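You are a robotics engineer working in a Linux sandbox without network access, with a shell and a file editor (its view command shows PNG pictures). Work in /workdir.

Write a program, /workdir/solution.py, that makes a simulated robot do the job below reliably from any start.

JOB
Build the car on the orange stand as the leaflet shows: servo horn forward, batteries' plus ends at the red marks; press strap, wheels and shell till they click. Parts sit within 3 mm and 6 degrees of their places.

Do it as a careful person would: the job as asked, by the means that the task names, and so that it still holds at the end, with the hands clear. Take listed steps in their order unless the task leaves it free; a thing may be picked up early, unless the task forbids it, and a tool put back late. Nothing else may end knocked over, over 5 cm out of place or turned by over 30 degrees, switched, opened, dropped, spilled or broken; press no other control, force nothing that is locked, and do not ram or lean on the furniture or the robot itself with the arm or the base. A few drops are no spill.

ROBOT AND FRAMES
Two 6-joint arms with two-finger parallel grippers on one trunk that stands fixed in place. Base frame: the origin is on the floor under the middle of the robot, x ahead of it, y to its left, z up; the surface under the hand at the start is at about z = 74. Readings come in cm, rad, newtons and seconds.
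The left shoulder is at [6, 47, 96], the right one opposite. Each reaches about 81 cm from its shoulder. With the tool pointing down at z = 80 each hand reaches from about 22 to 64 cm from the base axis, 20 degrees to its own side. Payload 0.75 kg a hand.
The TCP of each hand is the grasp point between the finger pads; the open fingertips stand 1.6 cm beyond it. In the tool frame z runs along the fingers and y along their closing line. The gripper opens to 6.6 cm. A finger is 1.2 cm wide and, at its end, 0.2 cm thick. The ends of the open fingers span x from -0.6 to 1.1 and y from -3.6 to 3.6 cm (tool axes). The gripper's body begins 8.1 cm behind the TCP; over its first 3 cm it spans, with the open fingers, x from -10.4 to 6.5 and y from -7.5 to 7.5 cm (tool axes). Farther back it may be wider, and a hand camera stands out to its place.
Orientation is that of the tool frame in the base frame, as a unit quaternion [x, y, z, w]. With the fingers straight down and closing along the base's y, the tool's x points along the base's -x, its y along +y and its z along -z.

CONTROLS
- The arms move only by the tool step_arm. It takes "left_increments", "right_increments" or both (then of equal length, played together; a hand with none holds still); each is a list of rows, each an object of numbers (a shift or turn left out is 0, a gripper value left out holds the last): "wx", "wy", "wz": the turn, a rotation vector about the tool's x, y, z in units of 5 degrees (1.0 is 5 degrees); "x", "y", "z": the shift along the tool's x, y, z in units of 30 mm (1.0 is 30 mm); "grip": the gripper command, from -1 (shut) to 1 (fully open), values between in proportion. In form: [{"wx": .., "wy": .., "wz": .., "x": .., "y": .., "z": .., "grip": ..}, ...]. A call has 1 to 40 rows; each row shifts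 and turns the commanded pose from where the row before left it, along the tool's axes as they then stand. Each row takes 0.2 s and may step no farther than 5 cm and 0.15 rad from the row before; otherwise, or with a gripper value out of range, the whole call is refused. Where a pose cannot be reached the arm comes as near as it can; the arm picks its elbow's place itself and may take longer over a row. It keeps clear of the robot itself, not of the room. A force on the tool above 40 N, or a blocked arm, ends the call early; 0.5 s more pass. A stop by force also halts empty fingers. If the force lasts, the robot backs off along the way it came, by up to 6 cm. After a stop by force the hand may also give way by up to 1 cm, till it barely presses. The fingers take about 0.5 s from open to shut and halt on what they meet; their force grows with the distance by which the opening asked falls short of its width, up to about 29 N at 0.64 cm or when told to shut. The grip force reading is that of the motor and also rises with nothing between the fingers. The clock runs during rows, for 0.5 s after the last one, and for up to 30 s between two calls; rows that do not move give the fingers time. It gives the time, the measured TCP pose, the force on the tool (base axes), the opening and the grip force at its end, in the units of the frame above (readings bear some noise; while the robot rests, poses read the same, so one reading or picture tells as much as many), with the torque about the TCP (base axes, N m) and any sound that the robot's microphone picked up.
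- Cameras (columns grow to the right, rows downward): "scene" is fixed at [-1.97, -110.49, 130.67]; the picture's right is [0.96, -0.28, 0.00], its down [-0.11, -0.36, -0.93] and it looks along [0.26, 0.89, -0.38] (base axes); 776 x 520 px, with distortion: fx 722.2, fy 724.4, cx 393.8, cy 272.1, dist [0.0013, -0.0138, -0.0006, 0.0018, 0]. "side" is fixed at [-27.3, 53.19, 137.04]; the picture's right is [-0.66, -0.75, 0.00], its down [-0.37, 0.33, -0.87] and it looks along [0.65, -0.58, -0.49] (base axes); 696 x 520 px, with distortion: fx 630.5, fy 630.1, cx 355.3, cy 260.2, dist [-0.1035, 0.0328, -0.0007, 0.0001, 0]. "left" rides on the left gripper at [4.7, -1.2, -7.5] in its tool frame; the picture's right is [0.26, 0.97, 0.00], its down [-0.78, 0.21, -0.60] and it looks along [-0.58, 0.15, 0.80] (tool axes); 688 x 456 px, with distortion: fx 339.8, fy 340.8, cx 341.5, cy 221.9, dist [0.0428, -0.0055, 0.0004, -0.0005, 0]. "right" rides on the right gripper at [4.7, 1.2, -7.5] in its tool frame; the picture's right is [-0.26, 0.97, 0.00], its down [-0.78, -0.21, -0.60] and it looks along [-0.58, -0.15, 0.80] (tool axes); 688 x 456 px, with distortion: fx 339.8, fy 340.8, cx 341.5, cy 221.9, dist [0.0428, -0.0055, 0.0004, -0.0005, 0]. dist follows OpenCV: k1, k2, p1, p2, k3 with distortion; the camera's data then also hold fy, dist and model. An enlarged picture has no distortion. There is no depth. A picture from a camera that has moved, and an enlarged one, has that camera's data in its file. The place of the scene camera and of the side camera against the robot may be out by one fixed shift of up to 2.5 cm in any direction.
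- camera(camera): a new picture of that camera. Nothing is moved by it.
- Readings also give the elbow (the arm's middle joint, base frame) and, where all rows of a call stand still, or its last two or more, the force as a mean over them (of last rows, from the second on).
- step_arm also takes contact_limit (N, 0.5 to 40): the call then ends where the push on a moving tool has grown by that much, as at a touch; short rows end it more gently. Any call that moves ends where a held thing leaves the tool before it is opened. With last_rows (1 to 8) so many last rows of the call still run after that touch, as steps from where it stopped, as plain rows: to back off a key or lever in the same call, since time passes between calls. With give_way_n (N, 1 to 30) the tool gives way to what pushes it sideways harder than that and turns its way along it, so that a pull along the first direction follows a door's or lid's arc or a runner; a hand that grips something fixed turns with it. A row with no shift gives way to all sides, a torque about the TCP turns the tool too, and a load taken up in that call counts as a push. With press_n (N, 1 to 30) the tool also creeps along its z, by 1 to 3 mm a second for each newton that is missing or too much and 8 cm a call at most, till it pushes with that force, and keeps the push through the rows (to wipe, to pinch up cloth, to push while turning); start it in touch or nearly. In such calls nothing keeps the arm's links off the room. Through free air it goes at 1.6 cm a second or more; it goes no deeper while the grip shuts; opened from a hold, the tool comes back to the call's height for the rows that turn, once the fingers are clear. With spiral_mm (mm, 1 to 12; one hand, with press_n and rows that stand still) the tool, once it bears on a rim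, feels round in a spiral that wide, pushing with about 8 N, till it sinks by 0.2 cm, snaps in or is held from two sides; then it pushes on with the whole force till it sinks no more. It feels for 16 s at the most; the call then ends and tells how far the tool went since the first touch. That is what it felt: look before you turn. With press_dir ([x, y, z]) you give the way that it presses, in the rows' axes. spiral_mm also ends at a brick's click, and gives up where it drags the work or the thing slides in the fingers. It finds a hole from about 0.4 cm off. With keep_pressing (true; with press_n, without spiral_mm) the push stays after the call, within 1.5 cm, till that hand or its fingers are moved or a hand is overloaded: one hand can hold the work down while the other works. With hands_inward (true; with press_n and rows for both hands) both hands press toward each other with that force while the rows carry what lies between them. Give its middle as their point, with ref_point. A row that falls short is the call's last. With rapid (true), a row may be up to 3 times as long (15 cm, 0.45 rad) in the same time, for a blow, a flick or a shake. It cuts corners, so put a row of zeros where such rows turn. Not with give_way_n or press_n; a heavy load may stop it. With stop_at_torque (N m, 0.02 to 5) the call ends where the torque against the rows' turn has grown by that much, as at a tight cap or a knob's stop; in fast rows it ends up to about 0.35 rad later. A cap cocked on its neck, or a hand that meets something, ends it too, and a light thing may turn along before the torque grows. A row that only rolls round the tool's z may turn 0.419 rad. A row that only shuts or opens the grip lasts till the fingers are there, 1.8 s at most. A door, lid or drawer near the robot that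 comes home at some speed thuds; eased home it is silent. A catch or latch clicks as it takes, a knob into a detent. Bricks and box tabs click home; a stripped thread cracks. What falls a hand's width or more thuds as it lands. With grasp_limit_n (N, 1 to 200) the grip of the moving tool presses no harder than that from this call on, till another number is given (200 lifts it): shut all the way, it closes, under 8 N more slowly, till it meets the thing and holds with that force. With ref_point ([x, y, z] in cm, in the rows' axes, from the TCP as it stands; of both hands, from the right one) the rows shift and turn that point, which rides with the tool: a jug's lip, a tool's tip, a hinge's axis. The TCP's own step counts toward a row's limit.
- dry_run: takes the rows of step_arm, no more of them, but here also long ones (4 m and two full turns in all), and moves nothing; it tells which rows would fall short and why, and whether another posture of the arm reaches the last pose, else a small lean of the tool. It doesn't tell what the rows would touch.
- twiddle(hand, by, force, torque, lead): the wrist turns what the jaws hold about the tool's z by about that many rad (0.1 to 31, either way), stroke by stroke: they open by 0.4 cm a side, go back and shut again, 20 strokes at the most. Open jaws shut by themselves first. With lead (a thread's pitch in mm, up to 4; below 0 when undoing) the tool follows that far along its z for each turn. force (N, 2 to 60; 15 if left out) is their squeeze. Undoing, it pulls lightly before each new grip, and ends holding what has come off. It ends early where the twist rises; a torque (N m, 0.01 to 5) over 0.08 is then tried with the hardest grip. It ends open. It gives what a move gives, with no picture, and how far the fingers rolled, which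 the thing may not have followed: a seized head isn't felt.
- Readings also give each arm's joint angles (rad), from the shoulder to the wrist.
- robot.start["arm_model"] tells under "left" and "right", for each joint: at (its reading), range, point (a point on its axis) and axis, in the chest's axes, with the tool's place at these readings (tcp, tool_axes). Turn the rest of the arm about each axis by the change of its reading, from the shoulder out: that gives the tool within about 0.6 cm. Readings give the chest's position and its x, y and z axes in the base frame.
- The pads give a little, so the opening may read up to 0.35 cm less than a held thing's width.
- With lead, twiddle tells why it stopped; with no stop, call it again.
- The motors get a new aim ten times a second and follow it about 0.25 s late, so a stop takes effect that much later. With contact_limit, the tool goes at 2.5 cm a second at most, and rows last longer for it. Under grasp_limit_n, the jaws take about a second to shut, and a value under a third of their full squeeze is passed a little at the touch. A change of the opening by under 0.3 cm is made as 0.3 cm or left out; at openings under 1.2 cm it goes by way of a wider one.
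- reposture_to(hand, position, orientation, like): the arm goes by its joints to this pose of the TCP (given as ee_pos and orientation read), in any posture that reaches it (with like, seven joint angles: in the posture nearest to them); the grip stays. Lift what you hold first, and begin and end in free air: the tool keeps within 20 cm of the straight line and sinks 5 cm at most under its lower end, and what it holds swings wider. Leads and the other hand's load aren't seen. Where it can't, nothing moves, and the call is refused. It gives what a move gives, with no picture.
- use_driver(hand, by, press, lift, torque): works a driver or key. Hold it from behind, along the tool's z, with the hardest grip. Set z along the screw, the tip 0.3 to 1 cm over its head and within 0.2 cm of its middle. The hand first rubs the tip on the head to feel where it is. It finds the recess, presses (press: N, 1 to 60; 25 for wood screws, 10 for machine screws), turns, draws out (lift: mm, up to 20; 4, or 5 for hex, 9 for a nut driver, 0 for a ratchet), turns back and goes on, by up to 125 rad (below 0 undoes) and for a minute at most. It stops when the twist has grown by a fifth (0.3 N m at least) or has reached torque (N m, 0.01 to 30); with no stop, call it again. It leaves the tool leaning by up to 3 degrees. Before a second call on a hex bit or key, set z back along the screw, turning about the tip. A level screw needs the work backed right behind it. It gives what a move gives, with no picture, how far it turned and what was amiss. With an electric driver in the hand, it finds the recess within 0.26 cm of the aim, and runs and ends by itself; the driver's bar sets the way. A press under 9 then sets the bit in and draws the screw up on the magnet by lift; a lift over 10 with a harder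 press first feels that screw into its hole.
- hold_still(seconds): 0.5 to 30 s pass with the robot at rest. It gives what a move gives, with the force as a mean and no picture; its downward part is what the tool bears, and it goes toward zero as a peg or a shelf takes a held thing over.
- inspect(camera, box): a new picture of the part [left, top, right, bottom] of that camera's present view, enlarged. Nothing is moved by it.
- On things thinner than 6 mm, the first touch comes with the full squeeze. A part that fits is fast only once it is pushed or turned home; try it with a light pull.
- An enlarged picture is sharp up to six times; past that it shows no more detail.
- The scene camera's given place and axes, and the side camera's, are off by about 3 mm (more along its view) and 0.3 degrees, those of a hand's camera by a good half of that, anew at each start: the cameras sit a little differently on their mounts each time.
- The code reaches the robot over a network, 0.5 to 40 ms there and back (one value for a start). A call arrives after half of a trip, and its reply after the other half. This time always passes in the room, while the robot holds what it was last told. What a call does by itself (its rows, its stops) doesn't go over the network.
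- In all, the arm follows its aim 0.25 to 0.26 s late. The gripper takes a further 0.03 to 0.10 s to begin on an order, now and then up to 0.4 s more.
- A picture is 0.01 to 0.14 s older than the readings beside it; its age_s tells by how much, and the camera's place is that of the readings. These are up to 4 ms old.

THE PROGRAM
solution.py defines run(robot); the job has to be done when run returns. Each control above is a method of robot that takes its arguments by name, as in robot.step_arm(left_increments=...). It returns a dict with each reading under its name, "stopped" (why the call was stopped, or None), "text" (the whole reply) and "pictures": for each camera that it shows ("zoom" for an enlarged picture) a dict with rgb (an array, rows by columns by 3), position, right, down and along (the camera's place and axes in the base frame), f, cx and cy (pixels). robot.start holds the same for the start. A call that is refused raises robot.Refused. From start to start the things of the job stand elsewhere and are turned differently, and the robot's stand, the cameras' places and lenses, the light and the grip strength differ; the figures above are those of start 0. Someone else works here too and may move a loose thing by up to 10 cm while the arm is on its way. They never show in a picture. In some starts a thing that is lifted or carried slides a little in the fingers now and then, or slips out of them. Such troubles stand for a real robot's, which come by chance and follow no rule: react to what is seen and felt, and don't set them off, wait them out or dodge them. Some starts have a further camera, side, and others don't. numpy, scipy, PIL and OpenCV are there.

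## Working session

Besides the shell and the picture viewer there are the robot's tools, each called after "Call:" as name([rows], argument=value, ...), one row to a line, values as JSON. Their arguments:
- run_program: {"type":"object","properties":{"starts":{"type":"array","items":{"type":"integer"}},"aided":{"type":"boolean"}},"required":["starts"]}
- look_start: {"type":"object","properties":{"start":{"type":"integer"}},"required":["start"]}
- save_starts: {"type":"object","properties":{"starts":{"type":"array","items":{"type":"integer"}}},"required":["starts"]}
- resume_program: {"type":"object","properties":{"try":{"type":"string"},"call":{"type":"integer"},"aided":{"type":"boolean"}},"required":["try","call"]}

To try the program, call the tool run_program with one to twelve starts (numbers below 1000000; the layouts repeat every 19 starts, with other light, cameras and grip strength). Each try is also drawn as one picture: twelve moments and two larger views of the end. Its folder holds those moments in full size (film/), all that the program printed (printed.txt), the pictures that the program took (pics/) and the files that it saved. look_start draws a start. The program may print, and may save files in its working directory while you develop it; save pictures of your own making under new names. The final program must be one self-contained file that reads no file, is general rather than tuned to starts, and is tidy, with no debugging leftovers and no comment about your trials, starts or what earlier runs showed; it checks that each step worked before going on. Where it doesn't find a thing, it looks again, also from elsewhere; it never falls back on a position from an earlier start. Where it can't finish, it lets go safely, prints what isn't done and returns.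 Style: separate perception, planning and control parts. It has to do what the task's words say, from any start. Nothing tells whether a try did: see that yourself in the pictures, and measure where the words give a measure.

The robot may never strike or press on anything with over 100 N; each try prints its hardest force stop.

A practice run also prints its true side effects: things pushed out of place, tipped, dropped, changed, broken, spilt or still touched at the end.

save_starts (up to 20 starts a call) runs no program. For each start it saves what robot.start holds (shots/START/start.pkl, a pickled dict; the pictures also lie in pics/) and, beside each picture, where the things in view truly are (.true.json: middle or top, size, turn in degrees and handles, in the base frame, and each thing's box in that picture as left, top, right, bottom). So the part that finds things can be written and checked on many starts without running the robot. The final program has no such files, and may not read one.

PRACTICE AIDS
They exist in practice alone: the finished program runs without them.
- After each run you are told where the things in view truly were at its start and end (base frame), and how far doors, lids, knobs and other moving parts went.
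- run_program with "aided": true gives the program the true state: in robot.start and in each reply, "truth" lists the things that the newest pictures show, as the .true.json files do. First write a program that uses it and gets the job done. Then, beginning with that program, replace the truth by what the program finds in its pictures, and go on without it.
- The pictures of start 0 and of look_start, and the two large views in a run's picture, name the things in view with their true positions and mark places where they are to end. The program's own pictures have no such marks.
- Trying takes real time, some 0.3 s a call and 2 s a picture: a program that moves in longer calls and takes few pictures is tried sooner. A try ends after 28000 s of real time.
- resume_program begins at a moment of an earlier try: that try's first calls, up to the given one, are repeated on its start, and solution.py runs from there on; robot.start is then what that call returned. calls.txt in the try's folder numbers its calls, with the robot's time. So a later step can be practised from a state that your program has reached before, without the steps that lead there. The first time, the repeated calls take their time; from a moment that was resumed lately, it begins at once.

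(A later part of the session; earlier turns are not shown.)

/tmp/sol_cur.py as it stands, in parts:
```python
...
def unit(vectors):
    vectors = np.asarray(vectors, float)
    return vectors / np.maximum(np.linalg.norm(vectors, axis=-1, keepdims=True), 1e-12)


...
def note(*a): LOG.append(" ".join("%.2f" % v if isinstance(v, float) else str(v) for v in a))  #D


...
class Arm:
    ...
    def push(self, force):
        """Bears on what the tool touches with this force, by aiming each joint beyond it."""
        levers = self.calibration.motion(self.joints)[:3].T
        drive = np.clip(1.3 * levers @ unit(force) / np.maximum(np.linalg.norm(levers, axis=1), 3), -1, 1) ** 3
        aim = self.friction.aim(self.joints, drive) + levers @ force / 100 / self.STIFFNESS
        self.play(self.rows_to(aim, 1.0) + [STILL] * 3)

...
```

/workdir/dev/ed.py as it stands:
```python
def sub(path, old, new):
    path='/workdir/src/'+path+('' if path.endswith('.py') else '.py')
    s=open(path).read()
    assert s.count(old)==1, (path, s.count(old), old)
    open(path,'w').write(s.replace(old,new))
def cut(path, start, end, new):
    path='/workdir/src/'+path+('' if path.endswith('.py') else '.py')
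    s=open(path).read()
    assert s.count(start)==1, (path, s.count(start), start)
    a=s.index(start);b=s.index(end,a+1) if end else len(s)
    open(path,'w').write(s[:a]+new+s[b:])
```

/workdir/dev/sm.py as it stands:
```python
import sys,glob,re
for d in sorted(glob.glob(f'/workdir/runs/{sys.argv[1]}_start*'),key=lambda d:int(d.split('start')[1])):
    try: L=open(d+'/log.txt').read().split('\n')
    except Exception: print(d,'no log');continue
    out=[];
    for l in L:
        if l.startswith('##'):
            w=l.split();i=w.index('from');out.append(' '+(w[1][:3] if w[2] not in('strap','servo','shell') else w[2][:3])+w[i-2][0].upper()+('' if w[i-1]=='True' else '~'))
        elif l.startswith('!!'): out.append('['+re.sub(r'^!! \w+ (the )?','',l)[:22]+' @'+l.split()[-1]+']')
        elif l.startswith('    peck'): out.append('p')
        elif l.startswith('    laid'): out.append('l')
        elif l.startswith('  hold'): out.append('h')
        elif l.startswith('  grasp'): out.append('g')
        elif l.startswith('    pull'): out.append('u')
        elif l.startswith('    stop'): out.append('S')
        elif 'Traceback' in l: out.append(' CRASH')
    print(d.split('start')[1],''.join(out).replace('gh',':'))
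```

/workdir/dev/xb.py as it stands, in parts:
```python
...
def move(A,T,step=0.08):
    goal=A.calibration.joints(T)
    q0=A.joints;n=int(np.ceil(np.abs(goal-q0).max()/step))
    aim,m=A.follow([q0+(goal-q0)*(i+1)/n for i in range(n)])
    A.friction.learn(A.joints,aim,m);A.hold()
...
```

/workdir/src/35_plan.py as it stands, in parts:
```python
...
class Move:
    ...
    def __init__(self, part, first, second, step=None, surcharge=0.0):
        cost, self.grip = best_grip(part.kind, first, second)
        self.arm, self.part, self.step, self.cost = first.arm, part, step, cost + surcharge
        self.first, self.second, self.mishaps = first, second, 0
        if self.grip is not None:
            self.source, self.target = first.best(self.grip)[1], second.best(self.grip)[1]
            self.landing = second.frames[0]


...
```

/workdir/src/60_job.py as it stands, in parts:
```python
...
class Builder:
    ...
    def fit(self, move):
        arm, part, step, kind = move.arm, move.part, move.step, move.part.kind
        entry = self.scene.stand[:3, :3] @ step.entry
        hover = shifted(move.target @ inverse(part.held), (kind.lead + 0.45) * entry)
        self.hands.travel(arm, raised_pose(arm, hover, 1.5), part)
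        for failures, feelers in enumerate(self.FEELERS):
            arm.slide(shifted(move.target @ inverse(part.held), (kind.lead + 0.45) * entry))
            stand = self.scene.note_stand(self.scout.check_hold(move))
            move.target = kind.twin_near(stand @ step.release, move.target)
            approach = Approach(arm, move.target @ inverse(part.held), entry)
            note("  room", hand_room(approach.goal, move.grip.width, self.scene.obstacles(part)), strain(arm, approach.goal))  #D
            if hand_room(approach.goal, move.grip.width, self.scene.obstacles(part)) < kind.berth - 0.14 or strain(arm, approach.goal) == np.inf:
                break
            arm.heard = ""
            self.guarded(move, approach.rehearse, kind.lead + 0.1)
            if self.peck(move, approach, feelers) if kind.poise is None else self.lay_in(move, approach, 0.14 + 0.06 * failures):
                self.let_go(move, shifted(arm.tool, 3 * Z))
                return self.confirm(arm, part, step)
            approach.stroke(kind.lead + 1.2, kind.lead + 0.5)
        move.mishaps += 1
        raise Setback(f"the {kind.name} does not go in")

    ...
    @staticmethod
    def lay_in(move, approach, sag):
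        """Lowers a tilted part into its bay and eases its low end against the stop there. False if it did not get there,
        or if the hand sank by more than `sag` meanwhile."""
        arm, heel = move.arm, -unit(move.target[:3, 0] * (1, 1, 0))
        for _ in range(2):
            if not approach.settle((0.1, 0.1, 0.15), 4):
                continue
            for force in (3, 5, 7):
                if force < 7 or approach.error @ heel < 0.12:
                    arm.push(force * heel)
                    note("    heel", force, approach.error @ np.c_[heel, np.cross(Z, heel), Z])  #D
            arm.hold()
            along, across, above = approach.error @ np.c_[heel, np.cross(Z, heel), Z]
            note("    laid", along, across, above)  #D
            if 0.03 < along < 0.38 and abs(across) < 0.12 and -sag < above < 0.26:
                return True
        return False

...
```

```bash
cd /workdir; cut -c1-190 runs/048_start172/log.txt | awk '/^## front right/{p=1} /^## body/{p=0} p' | grep -v settle | head -90; echo; echo 173; cut -c1-190 runs/048_start173/log.txt | awk '/^## motor right/{p=1} /^## motor strap/{p=0} p' | head -70
```

```text
## front right wheel right True from [43.97 -0.23 75.63] to [ 48.56 -11.97  80.03] cost 2.67 call 482
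   see wheel [43.99 -0.28 75.6 ] yaw 0 up 1.00  0.86 0.97 1.00
   spokes -1.01 -5.61 40
  grasp 2.38 2.48 from 4.28 [-0.04  0.02  0.08]
  route 4 7 [77.4 77.4 77.4 77.4 79.3 81.1 81.1]
  hold [-0.01  0.   -0.08] [-0.05 -0.92  0.24] 0.84 0.63 0.97
   spokes -0.37 -4.92 40
  stand [ 0.01  0.02 -0.02] 0.04 0.84 [0.6  0.37 0.29 0.39 0.37]
  room 0.10 1.29
!! Setback the wheel does not go in call 495
  route 2 8 [81.6 81.  80.5 79.9 79.3 78.7 78.  77.4]
  hold [ 0.   -0.    0.01] [-0.06  0.15 -0.15] 0.81 0.99 0.98
   spokes -0.78 -4.93 40
## front right wheel right True from [43.99 -0.28 75.6 ] to [ 48.56 -11.96  80.03] cost 2.72 call 505
   see wheel [43.82 -0.21 75.59] yaw 0 up 0.99  0.86 0.98 1.00
   spokes -1.10 -5.64 40
  grasp 2.38 2.48 from 4.28 [-0.07 -0.02 -0.03]
  route 4 9 [77.6 77.6 77.6 77.6 77.6 79.4 81.2 81.2 81.2]
  hold [ 0.02 -0.   -0.05] [ 0.   -0.89  0.44] 0.87 0.61 0.97
   spokes -0.41 -4.92 40
  stand [ 0.01  0.01 -0.01] 0.00 0.85 [0.6  0.39 0.29 0.37 0.38]
  room 0.23 1.30
    peck [-0.05  0.42  0.08] [array([-0.05, -0.02,  0.02]), array([0.01, 0.12, 0.06])]
    push [-0.02  0.05  0.03] [2.1, 6.1, -2.2] 
    press 8 [-0.07  0.02  0.05] [0.6, 8.5, -4.7] 
    press 11 [-0.04 -0.08  0.07] [2.8, 13.3, -6.5] snap
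## rear right wheel right True from [43.95  4.37 75.63] to [ 57.99 -11.95  80.03] cost 5.63 call 529
   see wheel [43.95  4.29 75.64] yaw 0 up 1.00  0.85 1.00 1.00
   spokes 0.70 2.10 40
  grasp 2.38 2.48 from 4.28 [-0.16 -0.09  0.07]
  route 4 11 [77.1 77.1 77.1 77.1 77.1 77.1 77.1 79.1 81.1 81.1 81.1]
  hold [-0.02 -0.   -0.03] [-0.27 -3.78 -0.41] 0.92 0.89 1.00
  stand [-0.01 -0.04  0.02] 0.25 0.76 [0.52 0.33 0.28 0.28 0.45]
  room 0.06 3.06
!! Setback the wheel does not go in call 541
  route 2 5 [81.1 80.2 79.3 78.4 77.5]
  hold [-0.02  0.    0.03] [-0.27  0.09  0.03] 0.91 0.86 1.00
## rear right wheel right True from [43.95  4.29 75.64] to [ 57.99 -11.96  80.04] cost 5.32 call 551
   see wheel [43.9   4.5  75.61] yaw 0 up 0.99  0.79 0.93 1.00
   spokes -0.56 -7.82 40
  grasp 2.38 2.48 from 4.28 [ 0.02 -0.06 -0.05]
  route 4 9 [79.8 79.8 79.8 79.7 79.8 79.8 79.8 81.3 81.3]
  hold [ 0.12 -0.   -0.17] [0.02 1.16 0.28] 0.78 0.95 0.96
   spokes -0.29 -6.29 40
  stand [ 0.01  0.   -0.01] 0.19 0.82 [0.56 0.3  0.25 0.33 0.41]
  room 0.24 3.47
    peck [-0.12  0.44  0.04] [array([-0.07,  0.13, -0.04]), array([-0.08, -0.04, -0.2 ])]
    push [0.03 0.15 0.02] [0.9, 3.6, 0.2] 
    press 8 [0.01 0.03 0.02] [3.6, 10.7, -0.5] 
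    press 11 [-0.04  0.01  0.05] [9.5, 17.9, -2.0] 
    press 14 [-0.01 -0.09  0.04] [5.3, 17.3, -2.4] snap

173
## motor right True from [36.5   3.   74.77] to [52.47 -5.   80.21] cost 4.78 call 41
   see motor [36.52  2.87 74.77] yaw 89 up 1.00  0.86 0.54 1.00
    settle [-0.03 -0.1   0.03]
    settle [ 0.   -0.08  0.01]
  grasp 1.86 2.00 from 3.80 [-0.02 -0.06  0.  ]
  route 4 74 [78.8 78.8 78.7 78.6 78.6 78.6 78.7 78.8 82.5]
  hold [ 0.05 -0.   -0.05] [0.49 0.49 0.7 ] 0.85 0.84 1.00
  stand [-0.06  0.02  0.04] -0.04 0.85 [0.6  0.41 0.35 0.4  0.39]
  room 0.15 3.70
    settle [ 0.05 -0.09 -0.19]
    settle [ 0.06 -0.04 -0.16]
    settle [ 0.09 -0.09 -0.1 ]
    settle [ 0.07 -0.09 -0.08]
    heel 3 [-0.02 -0.09  0.09]
    heel 5 [ 0.04 -0.1   0.08]
    heel 7 [ 0.09 -0.11  0.08]
    laid 0.10 -0.11 0.07
  stand [-0.02 -0.03 -0.02] -0.03 0.91 [0.65 0.39 0.4  0.44 0.4 ]
  stand [-0.01  0.02 -0.04] 0.01 0.87 [0.65 0.38 0.4  0.38 0.41]
  seated motor [0.07 0.03 0.15] 0.43 0.83 0.74 1.00 [(-4.9, 80.2, 7)]
## motor right True from [52.31 -4.97 80.16] to [52.43 -5.   80.2 ] cost 5.53 call 72
   see motor [52.32 -5.   80.17] yaw 1 up 0.98  0.88 0.83 1.00
    settle [ 0.1 -0.1 -0. ]
    settle [ 0.06 -0.13 -0.01]
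    settle [ 0.09  0.   -0.02]
    settle [ 0.13 -0.05  0.  ]
  grasp 1.86 2.00 from 3.80 [ 0.07 -0.03  0.  ]
  route 2 1 [82.6]
  hold [ 0.02  0.   -0.1 ] [ 1.36 -1.09  0.79] 0.87 0.84 1.00
  stand [-0.02  0.03  0.03] -0.05 0.86 [0.62 0.39 0.38 0.37 0.4 ]
  room 0.13 4.01
    settle [ 0.08 -0.06 -0.08]
    settle [ 0.1  -0.14 -0.2 ]
    settle [ 0.1   0.01 -0.09]
    settle [ 0.07 -0.05 -0.13]
    heel 3 [ 0.11 -0.09  0.08]
    heel 5 [ 0.18 -0.08  0.09]
    laid 0.25 -0.06 0.03
  stand [-0.   -0.03 -0.01] -0.03 0.90 [0.65 0.39 0.4  0.42 0.4 ]
  stand [ 0.01  0.01 -0.03] 0.02 0.87 [0.64 0.39 0.41 0.37 0.41]
  seated motor [-0.01  0.03  0.01] 0.07 0.82 0.79 1.00 [(-5.0, 80.0, 0)]
```

```bash
cd /workdir; cut -c1-170 runs/048_start171/log.txt | awk '/^## battery in bay 3/{p=1} /^## battery in bay 2/{p=0} p' | grep -v "stand\|room" | head -90; echo; echo 173; cut -c1-170 runs/048_start173/log.txt | awk '/^## battery in bay 1/{p=1} /^## battery in bay 3/{p=0} p' | grep -v "stand\|room\|settle" | head -70
```

```text
## battery in bay 3 right True from [ 42.07 -23.82  74.92] to [36.05 -4.34 80.27] cost 0.57 call 174
   see battery [ 42.1  -23.86  74.92] yaw 0 up 1.00  0.95 0.50 1.00
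    settle [ 0.01  0.01 -0.04]
    settle [ 0.02 -0.03 -0.01]
  grasp 0.90 1.04 from 2.84 [ 0.02 -0.   -0.01]
  route 2 54 [79.  83.  83.1 83.1 83.2 83.2 83.2 83.2 83.1]
  hold [ 0.07  0.03 -0.05] [-0.12  0.88 -0.62] 0.88 -0.01 0.98
    settle [-0.01  0.11  0.03]
    settle [-0.09  0.16 -0.09]
    settle [-0.08  0.11  0.08]
    settle [-0.08  0.06 -0.03]
    settle [-0.04  0.07 -0.05]
    heel 3 [0.16 0.1  0.14]
    heel 5 [0.18 0.12 0.16]
    laid 0.17 0.15 0.14
    settle [-0.03  0.05 -0.06]
    settle [-0.02  0.05 -0.06]
    heel 3 [0.19 0.08 0.08]
    heel 5 [0.2  0.1  0.08]
    laid 0.17 0.13 0.08
  hold [ 0.    0.   -0.01] [-0.06  0.5   0.06] 0.86 -0.07 0.98
    settle [-0.04  0.04  0.02]
    settle [-0.05  0.04  0.02]
    heel 3 [ 0.17  0.09 -0.08]
    heel 5 [ 0.17  0.1  -0.06]
    laid 0.15 0.15 -0.08
    settle [-0.06  0.04 -0.09]
    settle [-0.06  0.06 -0.09]
    heel 3 [0.2  0.07 0.12]
    heel 5 [0.21 0.09 0.14]
    laid 0.17 0.13 0.14
  hold [-0.01  0.   -0.02] [-0.08 -1.32 -0.15] 0.84 -0.05 0.98
    settle [-0.01  0.14 -0.01]
    settle [-0.08  0.07 -0.01]
    settle [-0.07  0.08 -0.02]
    heel 3 [0.22 0.16 0.13]
    heel 5 [0.23 0.19 0.15]
    laid 0.20 0.21 0.13
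    settle [0.1  0.07 0.01]
    settle [0.09 0.07 0.  ]
    heel 3 [0.18 0.05 0.01]
    heel 5 [0.19 0.09 0.08]
    laid 0.20 0.17 0.07
  hold [ 0. -0. -0.] [-0.05  0.29  0.01] 0.85 -0.14 0.98
    settle [0.06 0.05 0.01]
    settle [ 0.07  0.04 -0.  ]
    heel 3 [ 0.15  0.07 -0.01]
    heel 5 [0.17 0.08 0.  ]
    laid 0.14 0.12 0.01
    settle [0.07 0.04 0.01]
    settle [ 0.08  0.04 -0.03]
    heel 3 [0.16 0.05 0.05]
    heel 5 [0.18 0.11 0.1 ]
    laid 0.17 0.17 0.10
!! Setback the battery does not go in call 262
  route 2 52 [83.8 82.9 82.1 81.2 80.4 79.6 78.8 78.1 77.4]
  hold [-0.04 -0.02  0.09] [ 0.01 -0.38  0.19] 0.87 0.13 0.98
    settle [-0.01 -0.07 -0.09]
    settle [-0.   -0.05 -0.09]
## battery in bay 3 right True from [ 42.07 -28.01  74.92] to [36.06 -4.32 80.28] cost 0.58 call 273
   see battery [ 42.11 -28.04  74.92] yaw 0 up 1.00  0.95 0.58 1.00
    settle [ 0.06 -0.05 -0.03]
    settle [ 0.05 -0.04 -0.05]
  grasp 0.90 1.04 from 2.84 [ 0.08  0.02 -0.08]
  route 2 54 [78.5 80.3 80.6 81.  81.4 81.8 82.1 82.5 82.9]
  hold [0.03 0.02 0.04] [-0.12  0.3  -0.37] 0.83 0.15 0.97
    settle [0.01 0.03 0.04]
    settle [ 0.02  0.05 -0.1 ]
    heel 3 [0.23 0.08 0.36]
    heel 5 [0.25 0.11 0.41]
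    laid 0.26 0.13 0.41
    settle [-0.01 -0.03 -0.05]
    settle [ 0.04 -0.07 -0.13]
    heel 3 [ 0.23 -0.16  0.23]
    heel 5 [ 0.25 -0.15  0.25]
    laid 0.22 -0.11 0.25
  seated battery in bay 3 [-0.11  0.05  0.01] 0.14 0.91 0.58 0.99 [(-7.0, 79.8, 90), (-4.3, 79.8, 90)]
  seated battery in bay 1 [-0.04  0.02 -0.01] 0.10 0.90 0.38 1.00 [(-7.0, 79.8, 90), (-4.3, 79.8, 90)]

173
## battery in bay 1 right True from [ 54.08 -32.16  74.92] to [48.02 -7.09 80.27] cost 1.24 call 194
   see battery [ 54.08 -32.23  74.92] yaw 0 up 1.00  0.95 0.63 1.00
  grasp 0.90 1.04 from 2.84 [0.04 0.05 0.05]
  route 2 54 [80.  80.2 80.5 80.7 81.1 81.4 81.8 82.2 82.7]
  hold [0.02 0.01 0.04] [-0.05 -0.25 -0.63] 0.82 0.18 0.97
    heel 3 [ 0.3  -0.15  0.24]
    heel 5 [ 0.34 -0.12  0.44]
    laid 0.33 -0.09 0.44
    heel 3 [ 0.3  -0.04  0.12]
    heel 5 [0.36 0.04 0.41]
    laid 0.34 0.03 0.44
  hold [ 0.   -0.    0.01] [0.02 0.25 0.06] 0.81 0.16 0.97
    heel 3 [ 0.32 -0.11  0.34]
    heel 5 [ 0.38 -0.09  0.54]
    laid 0.36 -0.07 0.55
    heel 3 [0.29 0.03 0.19]
    heel 5 [0.34 0.07 0.35]
    laid 0.32 0.10 0.35
  hold [ 0. -0. -0.] [0.02 0.12 0.15] 0.82 0.16 0.97
    heel 3 [ 0.3  -0.15  0.23]
    heel 5 [ 0.34 -0.13  0.26]
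    laid 0.31 -0.15 0.28
    heel 3 [ 0.29 -0.12  0.16]
    heel 5 [ 0.34 -0.02  0.44]
    laid 0.31 -0.01 0.45
  hold [-0.    0.    0.01] [-0.01  0.01 -0.22] 0.81 0.17 0.97
    heel 3 [ 0.3  -0.    0.34]
    heel 5 [0.36 0.04 0.46]
    laid 0.33 0.04 0.48
    heel 3 [ 0.29 -0.13  0.07]
    heel 5 [ 0.32 -0.11  0.1 ]
    laid 0.30 -0.09 0.10
  seated battery in bay 1 [-0.06  0.01 -0.02] 0.10 0.93 0.64 1.00 [(-7.0, 79.8, 90)]
```

```bash
cd /workdir; cp -r src dev/src_ctx13; cat > dev/e.py <<'E'
from ed import *
sub('60_job.py','''    def lay_in(move, approach, sag):
        """Lowers a tilted part into its bay and eases its low end against the stop there. False if it did not get there,
        or if the hand sank by more than `sag` meanwhile."""
        arm, heel = move.arm, -unit(move.target[:3, 0] * (1, 1, 0))
        for _ in range(2):''','''    def lay_in(move, approach, leeway):
        """Lowers a tilted part into its bay and eases its low end against the stop there. False if it did not get there,
        or if the hand strayed meanwhile; the next push then leans against that."""
        arm, heel = move.arm, -unit(move.target[:3, 0] * (1, 1, 0))
        axes = np.c_[heel, np.cross(Z, heel), Z]
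        for _ in range(2):''')
sub('60_job.py','''                    arm.push(force * heel)
                    note("    heel", force, approach.error @ np.c_[heel, np.cross(Z, heel), Z])  #D''','''                    arm.push(force * unit(heel - np.clip(move.strayed, -0.5, 0.5)))
                    note("    heel", force, approach.error @ axes)  #D''')
sub('60_job.py','''approach.error @ np.c_[heel, np.cross(Z, heel), Z]
            note("    laid", along, across, above)  #D
            if 0.03 < along < 0.38 and abs(across) < 0.12 and -sag < above < 0.26:
                return True
''','''approach.error @ axes
            note("    laid", along, across, above)  #D
            if 0.03 < along < 0.38 and abs(across) < 0.12 + leeway / 2 and -0.14 - leeway < above < 0.26:
                return True
            move.strayed += axes @ (0, across, above - 0.05)
''')
sub('60_job.py','self.lay_in(move, approach, 0.14 + 0.06 * failures)','self.lay_in(move, approach, 0.06 * failures)')
sub('35_plan.py','''        self.first, self.second, self.mishaps = first, second, 0
''','''        self.first, self.second = first, second
        self.mishaps, self.strayed = 0, np.zeros(3)
''')
E
dev/r e.py; cat dev/ld.py dev/xb.py | head -40; grep -n "strayed" src/*.py
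```

```text
import glob,pickle,sys
_src=''.join(open(f).read() for f in sorted(glob.glob('/workdir/src/*.py')))
open('/tmp/sol_cur.py','w').write(_src)
exec(compile(_src,'/tmp/sol_cur.py','exec'))
np.set_printoptions(suppress=True,linewidth=220,precision=2)
from ld import *
import time
def down(x,y,z,yaw=0,lean=0): return pose((x,y,z),about_z(yaw*DEG)@about_y(math.pi-lean*DEG))
def move(A,T,step=0.08):
    goal=A.calibration.joints(T)
    q0=A.joints;n=int(np.ceil(np.abs(goal-q0).max()/step))
    aim,m=A.follow([q0+(goal-q0)*(i+1)/n for i in range(n)])
    A.friction.learn(A.joints,aim,m);A.hold()
def viewpose(A,target,R,dist,v=150,u=344):
    M=A.calibration.mount
    return pose(np.array(target)-R@(M[:3,3]+M[:3,:3]@unit([(u-341.5)/340,(v-222)/340,1])*dist),R)
def strip(v):
    v.maps={};return v.__dict__
def unstrip(d):
    v=View.__new__(View);v.__dict__.update(d);return v
src/35_plan.py:234:        self.mishaps, self.strayed = 0, np.zeros(3)
src/60_job.py:450:        or if the hand strayed meanwhile; the next push then leans against that."""
src/60_job.py:458:                    arm.push(force * unit(heel - np.clip(move.strayed, -0.5, 0.5)))
src/60_job.py:465:            move.strayed += axes @ (0, across, above - 0.05)
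```

Call:
run_program(starts=[171,173,175,176], aided=true)

```text
start 171: the program ran to its end; ended at 1137 s after 596 calls; force stops 1, the hardest at 40 N; side effects: none; picture: runs/049_start171/film.png
truly, at the start (base frame, cm): club motor middle [41.6, 11.0, 74.8], turned 62.0 degrees; steering servo middle [35.3, 7.3, 74.9], turned -17.0 degrees; race battery middle [43.5, -19.6, 74.9], turned 90.0 degrees; race battery middle [43.5, -23.8, 74.9], turned 90.0 degrees; race battery middle [43.5, -28.0, 74.9], turned 90.0 degrees; race battery middle [43.5, -32.2, 74.9], turned 90.0 degrees; motor strap middle [40.7, 2.4, 74.6], turned -160.0 degrees; race wheel middle [29.5, -19.7, 75.6], turned 0.0 degrees; race wheel middle [29.5, -24.3, 75.6], turned 0.0 degrees; race wheel middle [29.5, 14.3, 75.6], turned -180.0 degrees; race wheel middle [29.5, 9.7, 75.6], turned -180.0 degrees; blue body shell middle [41.3, 27.9, 75.9], turned -132.0 degrees; model car leaflet middle [56.2, -8.6, 88.3], turned -88.0 degrees
truly, at the end (base frame, cm): club motor middle [42.2, -5.0, 80.0], turned -180.0 degrees; steering servo middle [34.0, -5.0, 80.2], turned 90.0 degrees; race battery middle [37.7, -7.0, 79.8], turned -91.0 degrees; race battery middle [37.8, -4.3, 79.8], turned -90.0 degrees; race battery middle [37.7, -3.0, 79.8], turned 90.0 degrees; race battery middle [37.7, -5.7, 79.8], turned 90.0 degrees; motor strap middle [41.8, -5.0, 80.4], turned -89.0 degrees; race wheel middle [34.1, -8.0, 80.0], turned 0.0 degrees; race wheel middle [43.5, -8.0, 80.0], turned 0.0 degrees; race wheel middle [43.5, -2.0, 80.0], turned -180.0 degrees; race wheel middle [34.1, -2.0, 80.0], turned -180.0 degrees; blue body shell middle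 [38.7, -5.0, 81.1], turned 90.0 degrees; white paint pot middle [53.8, -52.8, 76.2], turned -87.0 degrees; green paint pot middle [53.0, -58.0, 76.2], turned -85.0 degrees; red paint pot middle [58.5, -50.5, 76.2], turned -110.0 degrees; junior prize cup middle [46.5, -72.5, 78.9], turned -81.0 degrees
The car is built.
time 670 sim 1137.1 moves 15 setbacks 0 MB 280

start 173: the program ran to its end; ended at 1130 s after 578 calls; force stops 0; side effects: none; picture: runs/049_start173/film.png
truly, at the start (base frame, cm): club motor middle [56.9, 25.9, 74.8], turned 68.0 degrees; steering servo middle [52.2, 13.5, 74.9], turned -173.0 degrees; race battery middle [53.5, -19.6, 74.9], turned 90.0 degrees; race battery middle [53.5, -23.8, 74.9], turned 90.0 degrees; race battery middle [53.5, -28.0, 74.9], turned 90.0 degrees; race battery middle [53.5, -32.2, 74.9], turned 90.0 degrees; motor strap middle [53.5, 21.0, 74.6], turned 165.0 degrees; race wheel middle [39.5, -19.7, 75.6], turned 0.0 degrees; race wheel middle [39.5, -24.3, 75.6], turned 0.0 degrees; race wheel middle [39.5, 14.3, 75.6], turned 180.0 degrees; race wheel middle [39.5, 9.7, 75.6], turned 180.0 degrees; blue body shell middle [49.6, 3.3, 75.9], turned 88.0 degrees; model car leaflet middle [66.4, -5.0, 88.3], turned -90.0 degrees
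truly, at the end (base frame, cm): club motor middle [52.2, -5.0, 80.0], turned 180.0 degrees; steering servo middle [44.1, -5.0, 80.2], turned 90.0 degrees; race battery middle [47.7, -2.9, 79.8], turned 90.0 degrees; race battery middle [47.7, -5.6, 79.8], turned 90.0 degrees; race battery middle [47.8, -4.3, 79.8], turned -91.0 degrees; race battery middle [47.7, -7.0, 79.8], turned -90.0 degrees; race wheel middle [44.1, -8.0, 80.0], turned 0.0 degrees; race wheel middle [53.5, -8.0, 80.0], turned 0.0 degrees; race wheel middle [44.1, -2.0, 80.0], turned 180.0 degrees; race wheel middle [53.5, -2.0, 80.0], turned 180.0 degrees; blue body shell middle [48.7, -5.0, 81.1], turned 91.0 degrees; white paint pot middle [63.8, -52.8, 76.2], turned -87.0 degrees; green paint pot middle [63.0, -58.0, 76.2], turned -85.0 degrees; junior prize cup middle [56.5, -72.5, 78.9], turned -81.0 degrees; red paint pot middle [68.5, -50.5, 76.2], turned -110.0 degrees
The car is built.
time 709 sim 1130.3 moves 16 setbacks 0 MB 269

start 175: the program ran to its end; ended at 998 s after 527 calls; force stops 0; side effects: none; picture: runs/049_start175/film.png
truly, at the start (base frame, cm): club motor middle [27.8, 23.4, 74.8], turned -47.0 degrees; steering servo middle [39.9, 9.2, 74.9], turned -14.0 degrees; race battery middle [43.5, -19.6, 74.9], turned 90.0 degrees; race battery middle [43.5, -23.8, 74.9], turned 90.0 degrees; race battery middle [43.5, -28.0, 74.9], turned 90.0 degrees; race battery middle [43.5, -32.2, 74.9], turned 90.0 degrees; motor strap middle [26.9, -1.1, 74.6], turned -51.0 degrees; race wheel middle [29.5, -19.7, 75.6], turned 0.0 degrees; race wheel middle [29.5, -24.3, 75.6], turned 0.0 degrees; race wheel middle [29.5, 14.3, 75.6],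 turned 180.0 degrees; race wheel middle [29.5, 9.7, 75.6], turned 180.0 degrees; blue body shell middle [46.4, 27.0, 75.9], turned 107.0 degrees; model car leaflet middle [55.8, -5.7, 88.3], turned -91.0 degrees
truly, at the end (base frame, cm): steering servo middle [34.0, -5.0, 80.2], turned 90.0 degrees; race battery middle [37.8, -4.4, 79.8], turned -90.0 degrees; race battery middle [37.7, -2.9, 79.8], turned 90.0 degrees; race battery middle [37.7, -5.6, 79.8], turned 90.0 degrees; race battery middle [37.8, -7.1, 79.8], turned -90.0 degrees; race wheel middle [34.1, -8.0, 80.0], turned 0.0 degrees; race wheel middle [43.5, -8.0, 80.0], turned 0.0 degrees; race wheel middle [34.1, -2.0, 80.0], turned 180.0 degrees; blue body shell middle [38.7, -5.0, 81.1], turned 90.0 degrees; white paint pot middle [53.8, -52.8, 76.2], turned -87.0 degrees; green paint pot middle [53.0, -58.0, 76.2], turned -85.0 degrees; red paint pot middle [58.5, -50.5, 76.2], turned -110.0 degrees; junior prize cup middle [46.5, -72.5, 78.9], turned -81.0 degrees; blue paint pot middle [59.2, -55.0, 76.2], turned -115.0 degrees; yellow paint pot middle [58.0, -59.5, 76.2], turned -70.0 degrees; gold prize cup middle [56.5, -73.5, 81.5], turned -102.0 degrees
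The car is built.
time 613 sim 997.6 moves 14 setbacks 0 MB 271

start 176: the program ran to its end; ended at 1144 s after 618 calls; force stops 0; side effects: none; picture: runs/049_start176/film.png
truly, at the start (base frame, cm): club motor middle [47.8, 3.7, 74.8], turned 58.0 degrees; steering servo middle [45.1, -3.0, 74.9], turned 113.0 degrees; race battery middle [48.5, -29.6, 74.9], turned 90.0 degrees; race battery middle [48.5, -33.8, 74.9], turned 90.0 degrees; race battery middle [48.5, -38.0, 74.9], turned 90.0 degrees; race battery middle [48.5, -42.2, 74.9], turned 90.0 degrees; motor strap middle [55.8, 9.8, 74.6], turned 117.0 degrees; race wheel middle [34.5, -29.7, 75.6], turned 0.0 degrees; race wheel middle [34.5, -34.3, 75.6], turned 0.0 degrees; race wheel middle [34.5, 4.3, 75.6], turned -180.0 degrees; race wheel middle [34.5, -0.3, 75.6], turned -180.0 degrees; blue body shell middle [46.4, 23.7, 75.9], turned 143.0 degrees; model car leaflet middle [61.5, -15.4, 88.3], turned -90.0 degrees
truly, at the end (base frame, cm): club motor middle [47.1, -15.0, 80.0], turned -180.0 degrees; steering servo middle [39.0, -15.0, 80.2], turned 90.0 degrees; race battery middle [42.8, -14.3, 79.8], turned -90.0 degrees; race battery middle [42.7, -15.7, 79.8], turned 91.0 degrees; race battery middle [42.7, -12.9, 79.8], turned 90.0 degrees; race battery middle [42.8, -17.1, 79.8], turned -90.0 degrees; motor strap middle [46.8, -15.0, 80.4], turned -90.0 degrees; race wheel middle [39.1, -18.0, 80.0], turned 0.0 degrees; race wheel middle [48.5, -18.0, 80.0], turned 0.0 degrees; race wheel middle [48.5, -12.0, 80.0], turned -180.0 degrees; race wheel middle [39.1, -12.0, 80.0], turned -180.0 degrees; blue body shell middle [43.7, -15.0, 81.1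], turned 91.0 degrees; white paint pot middle [58.8, -62.8, 76.2], turned -87.0 degrees; green paint pot middle [58.0, -68.0, 76.2], turned -85.0 degrees; red paint pot middle [63.5, -60.5, 76.2], turned -110.0 degrees
The car is built.
time 685 sim 1143.8 moves 15 setbacks 1 MB 274
```

```bash
cd /workdir; python dev/sm.py 049 | cut -c1-400
```

```text
171  motL~: motR:l strL~: strR:p serR:p batR:l batR:l batR:ll batR:ll froR:p reaR:p froL:p reaL:pS sheL~: sheR:p
173  motL~: motR:ll strL~: strR:p serL~: serR:p batR:ll batR:l batR:l batR:l froR:p reaR:p froL:p reaL:p sheL~: sheR:p
175  motL~: motR:l strR:p serL:p batR:l batR:l batR:l batR:llhl froR:p reaR:p froL:p reaL:p sheL~: sheR:p
176  motR:l strL~: strR:p serR:p batR:l batR:l batR:ll batR:hl froR:p reaR:p froR[fingers do not get rou @349] froR:p reaR:p sheL~: sheR:p
```

```bash
cd /workdir; cut -c1-170 runs/049_start176/log.txt | awk '/^## front right/{p=1} /^## rear right/{p=0} p' | head -50; cut -c1-170 runs/049_start171/log.txt | awk '/^## rear right/{p=1} /^## body/{p=0} p' | tail -12
```

```text
## front right wheel right True from [36.01 -0.31 75.63] to [ 40.55 -11.99  80.06] cost 1.45 call 322
   see wheel [35.98 -0.25 75.62] yaw 0 up 1.00  0.89 1.00 1.00
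   spokes -0.85 -3.75 40
    settle [ 0.   -0.02 -0.01]
    settle [-0.18 -0.15 -0.31]
    settle [-0.01  0.13  0.06]
    settle [ 0.06 -0.07 -0.01]
    settle [ 0.03 -0.2  -0.07]
    settle [-0.03  0.01 -0.01]
    settle [-0.21 -0.09 -0.21]
    settle [-0.01  0.08 -0.05]
    settle [-0.06 -0.04 -0.16]
    settle [-0.02 -0.12 -0.14]
    settle [-0.05 -0.06 -0.05]
    settle [-0.21 -0.17 -0.26]
    settle [-0.03 -0.07  0.  ]
    settle [-0.12 -0.19 -0.18]
!! Setback the fingers do not get round the wheel call 349
## front right wheel right True from [35.98 -0.25 75.62] to [ 40.55 -11.99  80.06] cost 1.63 call 350
   see wheel [36.02 -0.3  75.61] yaw 0 up 1.00  0.97 0.99 1.00
   spokes 1.49 4.64 40
    settle [ 0.15  0.1  -0.25]
    settle [-0.22 -0.02 -0.19]
    settle [-0.13 -0.04 -0.13]
    settle [ 0.18 -0.02  0.05]
    settle [ 0.29  0.03 -0.03]
    settle [ 0.07 -0.    0.02]
    settle [ 0.02 -0.03  0.02]
  grasp 2.38 2.48 from 4.28 [-0.04 -0.01 -0.02]
  route 4 10 [77.6 77.6 77.6 77.6 77.6 77.6 79.5 81.4 81.4 81.4]
  hold [-0.07 -0.02 -0.01] [-0.13  0.65  1.12] 0.98 0.77 1.00
   spokes 1.05 4.90 40
  stand [ 0.04 -0.06 -0.03] 0.15 0.73 [0.47 0.3  0.38 0.27 0.4 ]
  room 0.26 0.49
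    peck [0.01 0.15 0.02] [array([-0.09,  0.07,  0.02]), array([-0.04,  0.03,  0.02])]
    push [-0.01  0.12  0.01] [2.3, 8.4, -2.0] 
    press 8 [-0.    0.1   0.02] [6.9, 15.7, -3.0] 
    press 11 [ 0.03 -0.02  0.  ] [6.0, 17.0, -5.4] snap
  grasp 2.38 2.48 from 4.28 [ 0.01  0.02 -0.06]
  route 4 17 [77.6 77.7 77.7 77.7 77.7 77.7 79.5 81.3 81.3]
  hold [ 0.03  0.02 -0.01] [ 0.01  3.25 -0.13] 0.92 0.75 1.00
   spokes -0.31 -2.39 40
  stand [0.02 0.05 0.02] 0.11 0.89 [0.68 0.51 0.3  0.49 0.38]
  room 0.45 2.42
    peck [ 0.    0.52 -0.16] [array([-0.06,  0.03,  0.01]), array([-0.09,  0.04, -0.04])]
    push [-0.08  0.24 -0.07] [-7.4, 10.8, -5.1] 
    press 8 [-0.08  0.16 -0.07] [-13.6, 24.0, -5.7] 
    press 11 [-0.07  0.15 -0.07] [-16.6, 30.7, -4.3] 
    stop stopped in row 2 (left hand): the force on the tool passed its limit at 40 N (the readings are from after the stop); the commanded pose is now the measured one
    press 14 [-0.08  0.08 -0.12] [3.5, -5.0, -1.3] snap
```

Call:
run_program(starts=[177,178,179,180], aided=true)

```text
start 177: the program ran to its end; ended at 859 s after 496 calls; force stops 0; side effects: none; picture: runs/050_start177/film.png
truly, at the start (base frame, cm): club motor middle [29.3, -9.3, 74.8], turned 150.0 degrees; steering servo middle [36.9, -4.7, 74.9], turned -153.0 degrees; race battery middle [43.5, -29.6, 74.9], turned 90.0 degrees; race battery middle [43.5, -33.8, 74.9], turned 90.0 degrees; race battery middle [43.5, -38.0, 74.9], turned 90.0 degrees; race battery middle [43.5, -42.2, 74.9], turned 90.0 degrees; motor strap middle [45.0, -23.0, 74.6], turned -62.0 degrees; race wheel middle [29.5, -29.7, 75.6], turned 0.0 degrees; race wheel middle [29.5, -34.3, 75.6], turned 0.0 degrees; race wheel middle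 [29.5, 4.3, 75.6], turned 180.0 degrees; race wheel middle [29.5, -0.3, 75.6], turned 180.0 degrees; blue body shell middle [37.2, 14.9, 75.9], turned -127.0 degrees; model car leaflet middle [55.8, -8.6, 88.3], turned -90.0 degrees
truly, at the end (base frame, cm): club motor middle [42.1, -15.0, 80.0], turned 180.0 degrees; steering servo middle [34.0, -15.0, 80.2], turned 90.0 degrees; race battery middle [37.8, -12.9, 79.8], turned 91.0 degrees; race battery middle [37.7, -15.6, 79.8], turned 90.0 degrees; race battery middle [37.8, -14.3, 79.8], turned -90.0 degrees; race battery middle [37.8, -17.1, 79.8], turned -90.0 degrees; motor strap middle [41.8, -15.0, 80.4], turned -90.0 degrees; race wheel middle [34.1, -18.0, 80.0], turned 0.0 degrees; race wheel middle [43.5, -18.0, 80.0], turned 0.0 degrees; race wheel middle [43.5, -12.0, 80.0], turned -180.0 degrees; race wheel middle [34.1, -12.0, 80.0], turned 180.0 degrees; blue body shell middle [38.7, -15.0, 81.1], turned 90.0 degrees; white paint pot middle [53.8, -62.8, 76.2], turned -87.0 degrees; green paint pot middle [53.0, -68.0, 76.2], turned -85.0 degrees; red paint pot middle [58.5, -60.5, 76.2], turned -110.0 degrees; blue paint pot middle [59.2, -65.0, 76.2], turned -115.0 degrees
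The car is built.
time 537 sim 858.9 moves 13 setbacks 0 MB 270

start 178: the program ran to its end; ended at 895 s after 481 calls; force stops 0; side effects: none; picture: runs/050_start178/film.png
truly, at the start (base frame, cm): club motor middle [23.9, -11.8, 74.8], turned -146.0 degrees; steering servo middle [29.4, 5.4, 74.9], turned -39.0 degrees; race battery middle [43.5, -14.6, 74.9], turned 90.0 degrees; race battery middle [43.5, -18.8, 74.9], turned 90.0 degrees; race battery middle [43.5, -23.0, 74.9], turned 90.0 degrees; race battery middle [43.5, -27.2, 74.9], turned 90.0 degrees; motor strap middle [36.5, 10.8, 74.6], turned 52.0 degrees; race wheel middle [29.5, -14.7, 75.6], turned 0.0 degrees; race wheel middle [29.5, -19.3, 75.6], turned 0.0 degrees; race wheel middle [29.5, 19.3, 75.6], turned -180.0 degrees; race wheel middle [29.5, 14.7, 75.6], turned -180.0 degrees; blue body shell middle [52.2, 32.9, 75.9], turned -12.0 degrees; model car leaflet middle [56.0, 0.5, 88.3], turned -90.0 degrees
truly, at the end (base frame, cm): club motor middle [42.2, 0.0, 80.0], turned -180.0 degrees; steering servo middle [34.0, 0.0, 80.2], turned 90.0 degrees; race battery middle [37.7, -0.7, 79.8], turned 90.0 degrees; race battery middle [37.7, 2.1, 79.8], turned 90.0 degrees; race battery middle [37.8, 0.7, 79.8], turned -90.0 degrees; race battery middle [37.8, -2.0, 79.8], turned -90.0 degrees; motor strap middle [41.8, 0.0, 80.4], turned 90.0 degrees; race wheel middle [34.1, -3.0, 80.0], turned 0.0 degrees; race wheel middle [43.5, -3.0, 80.0], turned 0.0 degrees; race wheel middle [43.5, 3.0, 80.0], turned -180.0 degrees; race wheel middle [34.1, 3.0, 80.0], turned -180.0 degrees; blue body shell middle [38.7, 0.0, 81.1], turned 90.0 degrees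; white paint pot middle [53.8, -47.8, 76.2], turned -87.0 degrees; green paint pot middle [53.0, -53.0, 76.2], turned -85.0 degrees; junior prize cup middle [46.5, -67.5, 78.9], turned -81.0 degrees; red paint pot middle [58.5, -45.5, 76.2], turned -110.0 degrees
The car is built.
time 572 sim 894.9 moves 13 setbacks 1 MB 245

start 179: the program ran to its end; ended at 938 s after 507 calls; force stops 0; side effects: none; picture: runs/050_start179/film.png
truly, at the start (base frame, cm): club motor middle [41.3, -19.2, 74.8], turned 170.0 degrees; steering servo middle [29.7, -9.3, 74.9], turned -11.0 degrees; race battery middle [48.5, -24.6, 74.9], turned 90.0 degrees; race battery middle [48.5, -28.8, 74.9], turned 90.0 degrees; race battery middle [48.5, -33.0, 74.9], turned 90.0 degrees; race battery middle [48.5, -37.2, 74.9], turned 90.0 degrees; motor strap middle [36.9, 21.2, 74.6], turned -129.0 degrees; race wheel middle [34.5, -24.7, 75.6], turned 0.0 degrees; race wheel middle [34.5, -29.3, 75.6], turned 0.0 degrees; race wheel middle [34.5, 9.3, 75.6], turned 180.0 degrees; race wheel middle [34.5, 4.7, 75.6], turned 180.0 degrees; blue body shell middle [46.8, 25.8, 75.9], turned 30.0 degrees; model car leaflet middle [61.0, -7.1, 88.3], turned -90.0 degrees
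truly, at the end (base frame, cm): club motor middle [47.1, -10.0, 80.0], turned -179.0 degrees; steering servo middle [39.0, -10.0, 80.2], turned 91.0 degrees; race battery middle [42.7, -10.7, 79.8], turned 90.0 degrees; race battery middle [42.7, -8.0, 79.8], turned 90.0 degrees; race battery middle [42.7, -12.1, 79.8], turned -90.0 degrees; race battery middle [42.8, -9.3, 79.8], turned -90.0 degrees; motor strap middle [46.8, -10.0, 80.4], turned -89.0 degrees; race wheel middle [39.1, -13.0, 80.0], turned 0.0 degrees; race wheel middle [48.5, -13.0, 80.0], turned 0.0 degrees; race wheel middle [48.5, -7.0, 80.0], turned -180.0 degrees; race wheel middle [39.1, -7.0, 80.0], turned 180.0 degrees; blue body shell middle [43.7, -10.0, 81.1], turned 91.0 degrees; white paint pot middle [58.8, -57.8, 76.2], turned -87.0 degrees; green paint pot middle [58.0, -63.0, 76.2], turned -85.0 degrees; red paint pot middle [63.5, -55.5, 76.2], turned -110.0 degrees; junior prize cup middle [51.5, -77.5, 78.9], turned -81.0 degrees
The car is built.
time 567 sim 938.2 moves 15 setbacks 1 MB 282

start 180: the program ran to its end; ended at 880 s after 469 calls; force stops 0; side effects: none; picture: runs/050_start180/film.png
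truly, at the start (base frame, cm): club motor middle [43.8, 10.7, 74.8], turned -172.0 degrees; steering servo middle [37.7, 12.0, 74.9], turned 126.0 degrees; race battery middle [43.5, -14.6, 74.9], turned 90.0 degrees; race battery middle [43.5, -18.8, 74.9], turned 90.0 degrees; race battery middle [43.5, -23.0, 74.9], turned 90.0 degrees; race battery middle [43.5, -27.2, 74.9], turned 90.0 degrees; motor strap middle [51.1, 22.4, 74.6], turned 95.0 degrees; race wheel middle [29.5, -14.7, 75.6], turned 0.0 degrees; race wheel middle [29.5, -19.3, 75.6], turned 0.0 degrees; race wheel middle [29.5, 19.3, 75.6], turned -180.0 degrees; race wheel middle [29.5, 14.7, 75.6], turned -180.0 degrees; blue body shell middle [39.6, 30.5, 75.9], turned -150.0 degrees; model car leaflet middle [56.2, -2.2, 88.3], turned -91.0 degrees
truly, at the end (base frame, cm): club motor middle [42.1, 0.0, 80.0], turned 180.0 degrees; steering servo middle [34.1, 0.0, 80.2], turned 90.0 degrees; race battery middle [37.8, 0.7, 79.8], turned -90.0 degrees; race battery middle [37.7, -0.6, 79.8], turned 90.0 degrees; race battery middle [37.7, 2.1, 79.8], turned 90.0 degrees; race battery middle [37.8, -2.1, 79.8], turned -90.0 degrees; motor strap middle [41.8, 0.0, 80.4], turned 90.0 degrees; race wheel middle [34.1, -3.0, 80.0], turned 0.0 degrees; race wheel middle [43.5, -3.0, 80.0], turned 0.0 degrees; race wheel middle [43.5, 3.0, 80.0], turned -180.0 degrees; race wheel middle [34.1, 3.0, 80.0], turned -180.0 degrees; blue body shell middle [38.7, 0.0, 81.1], turned 90.0 degrees; white paint pot middle [53.8, -47.8, 76.2], turned -87.0 degrees; green paint pot middle [53.0, -53.0, 76.2], turned -85.0 degrees; junior prize cup middle [46.5, -67.5, 78.9], turned -81.0 degrees;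 red paint pot middle [58.5, -45.5, 76.2], turned -110.0 degrees
The car is built.
time 543 sim 879.9 moves 12 setbacks 0 MB 276
```

```bash
cd /workdir; python dev/sm.py 050 | cut -c1-400
```

```text
177  motR:l strR:p serR:p batR:ll batR:ll batR:l batR:l froR:p reaR:p froR:p reaR:p sheL~: sheR:p
178  motR[motor is not where it  @19] motR:l strL:p serL:p batR:l batR:l batR:l batR:l froR:p reaR:p froL:p reaL:p sheL:p
179  motR:l strL~: strR:p serR:p batR[battery has moved call @121] batR:l batR:l batR:l batR:l froR:p reaR:p froR:p reaR:p sheL~: sheR:p
180  motL:l strL:p serL:p batR:ll batR:l batR:l batR:l froR:p reaR:p froL:p reaL:p sheL:p
```

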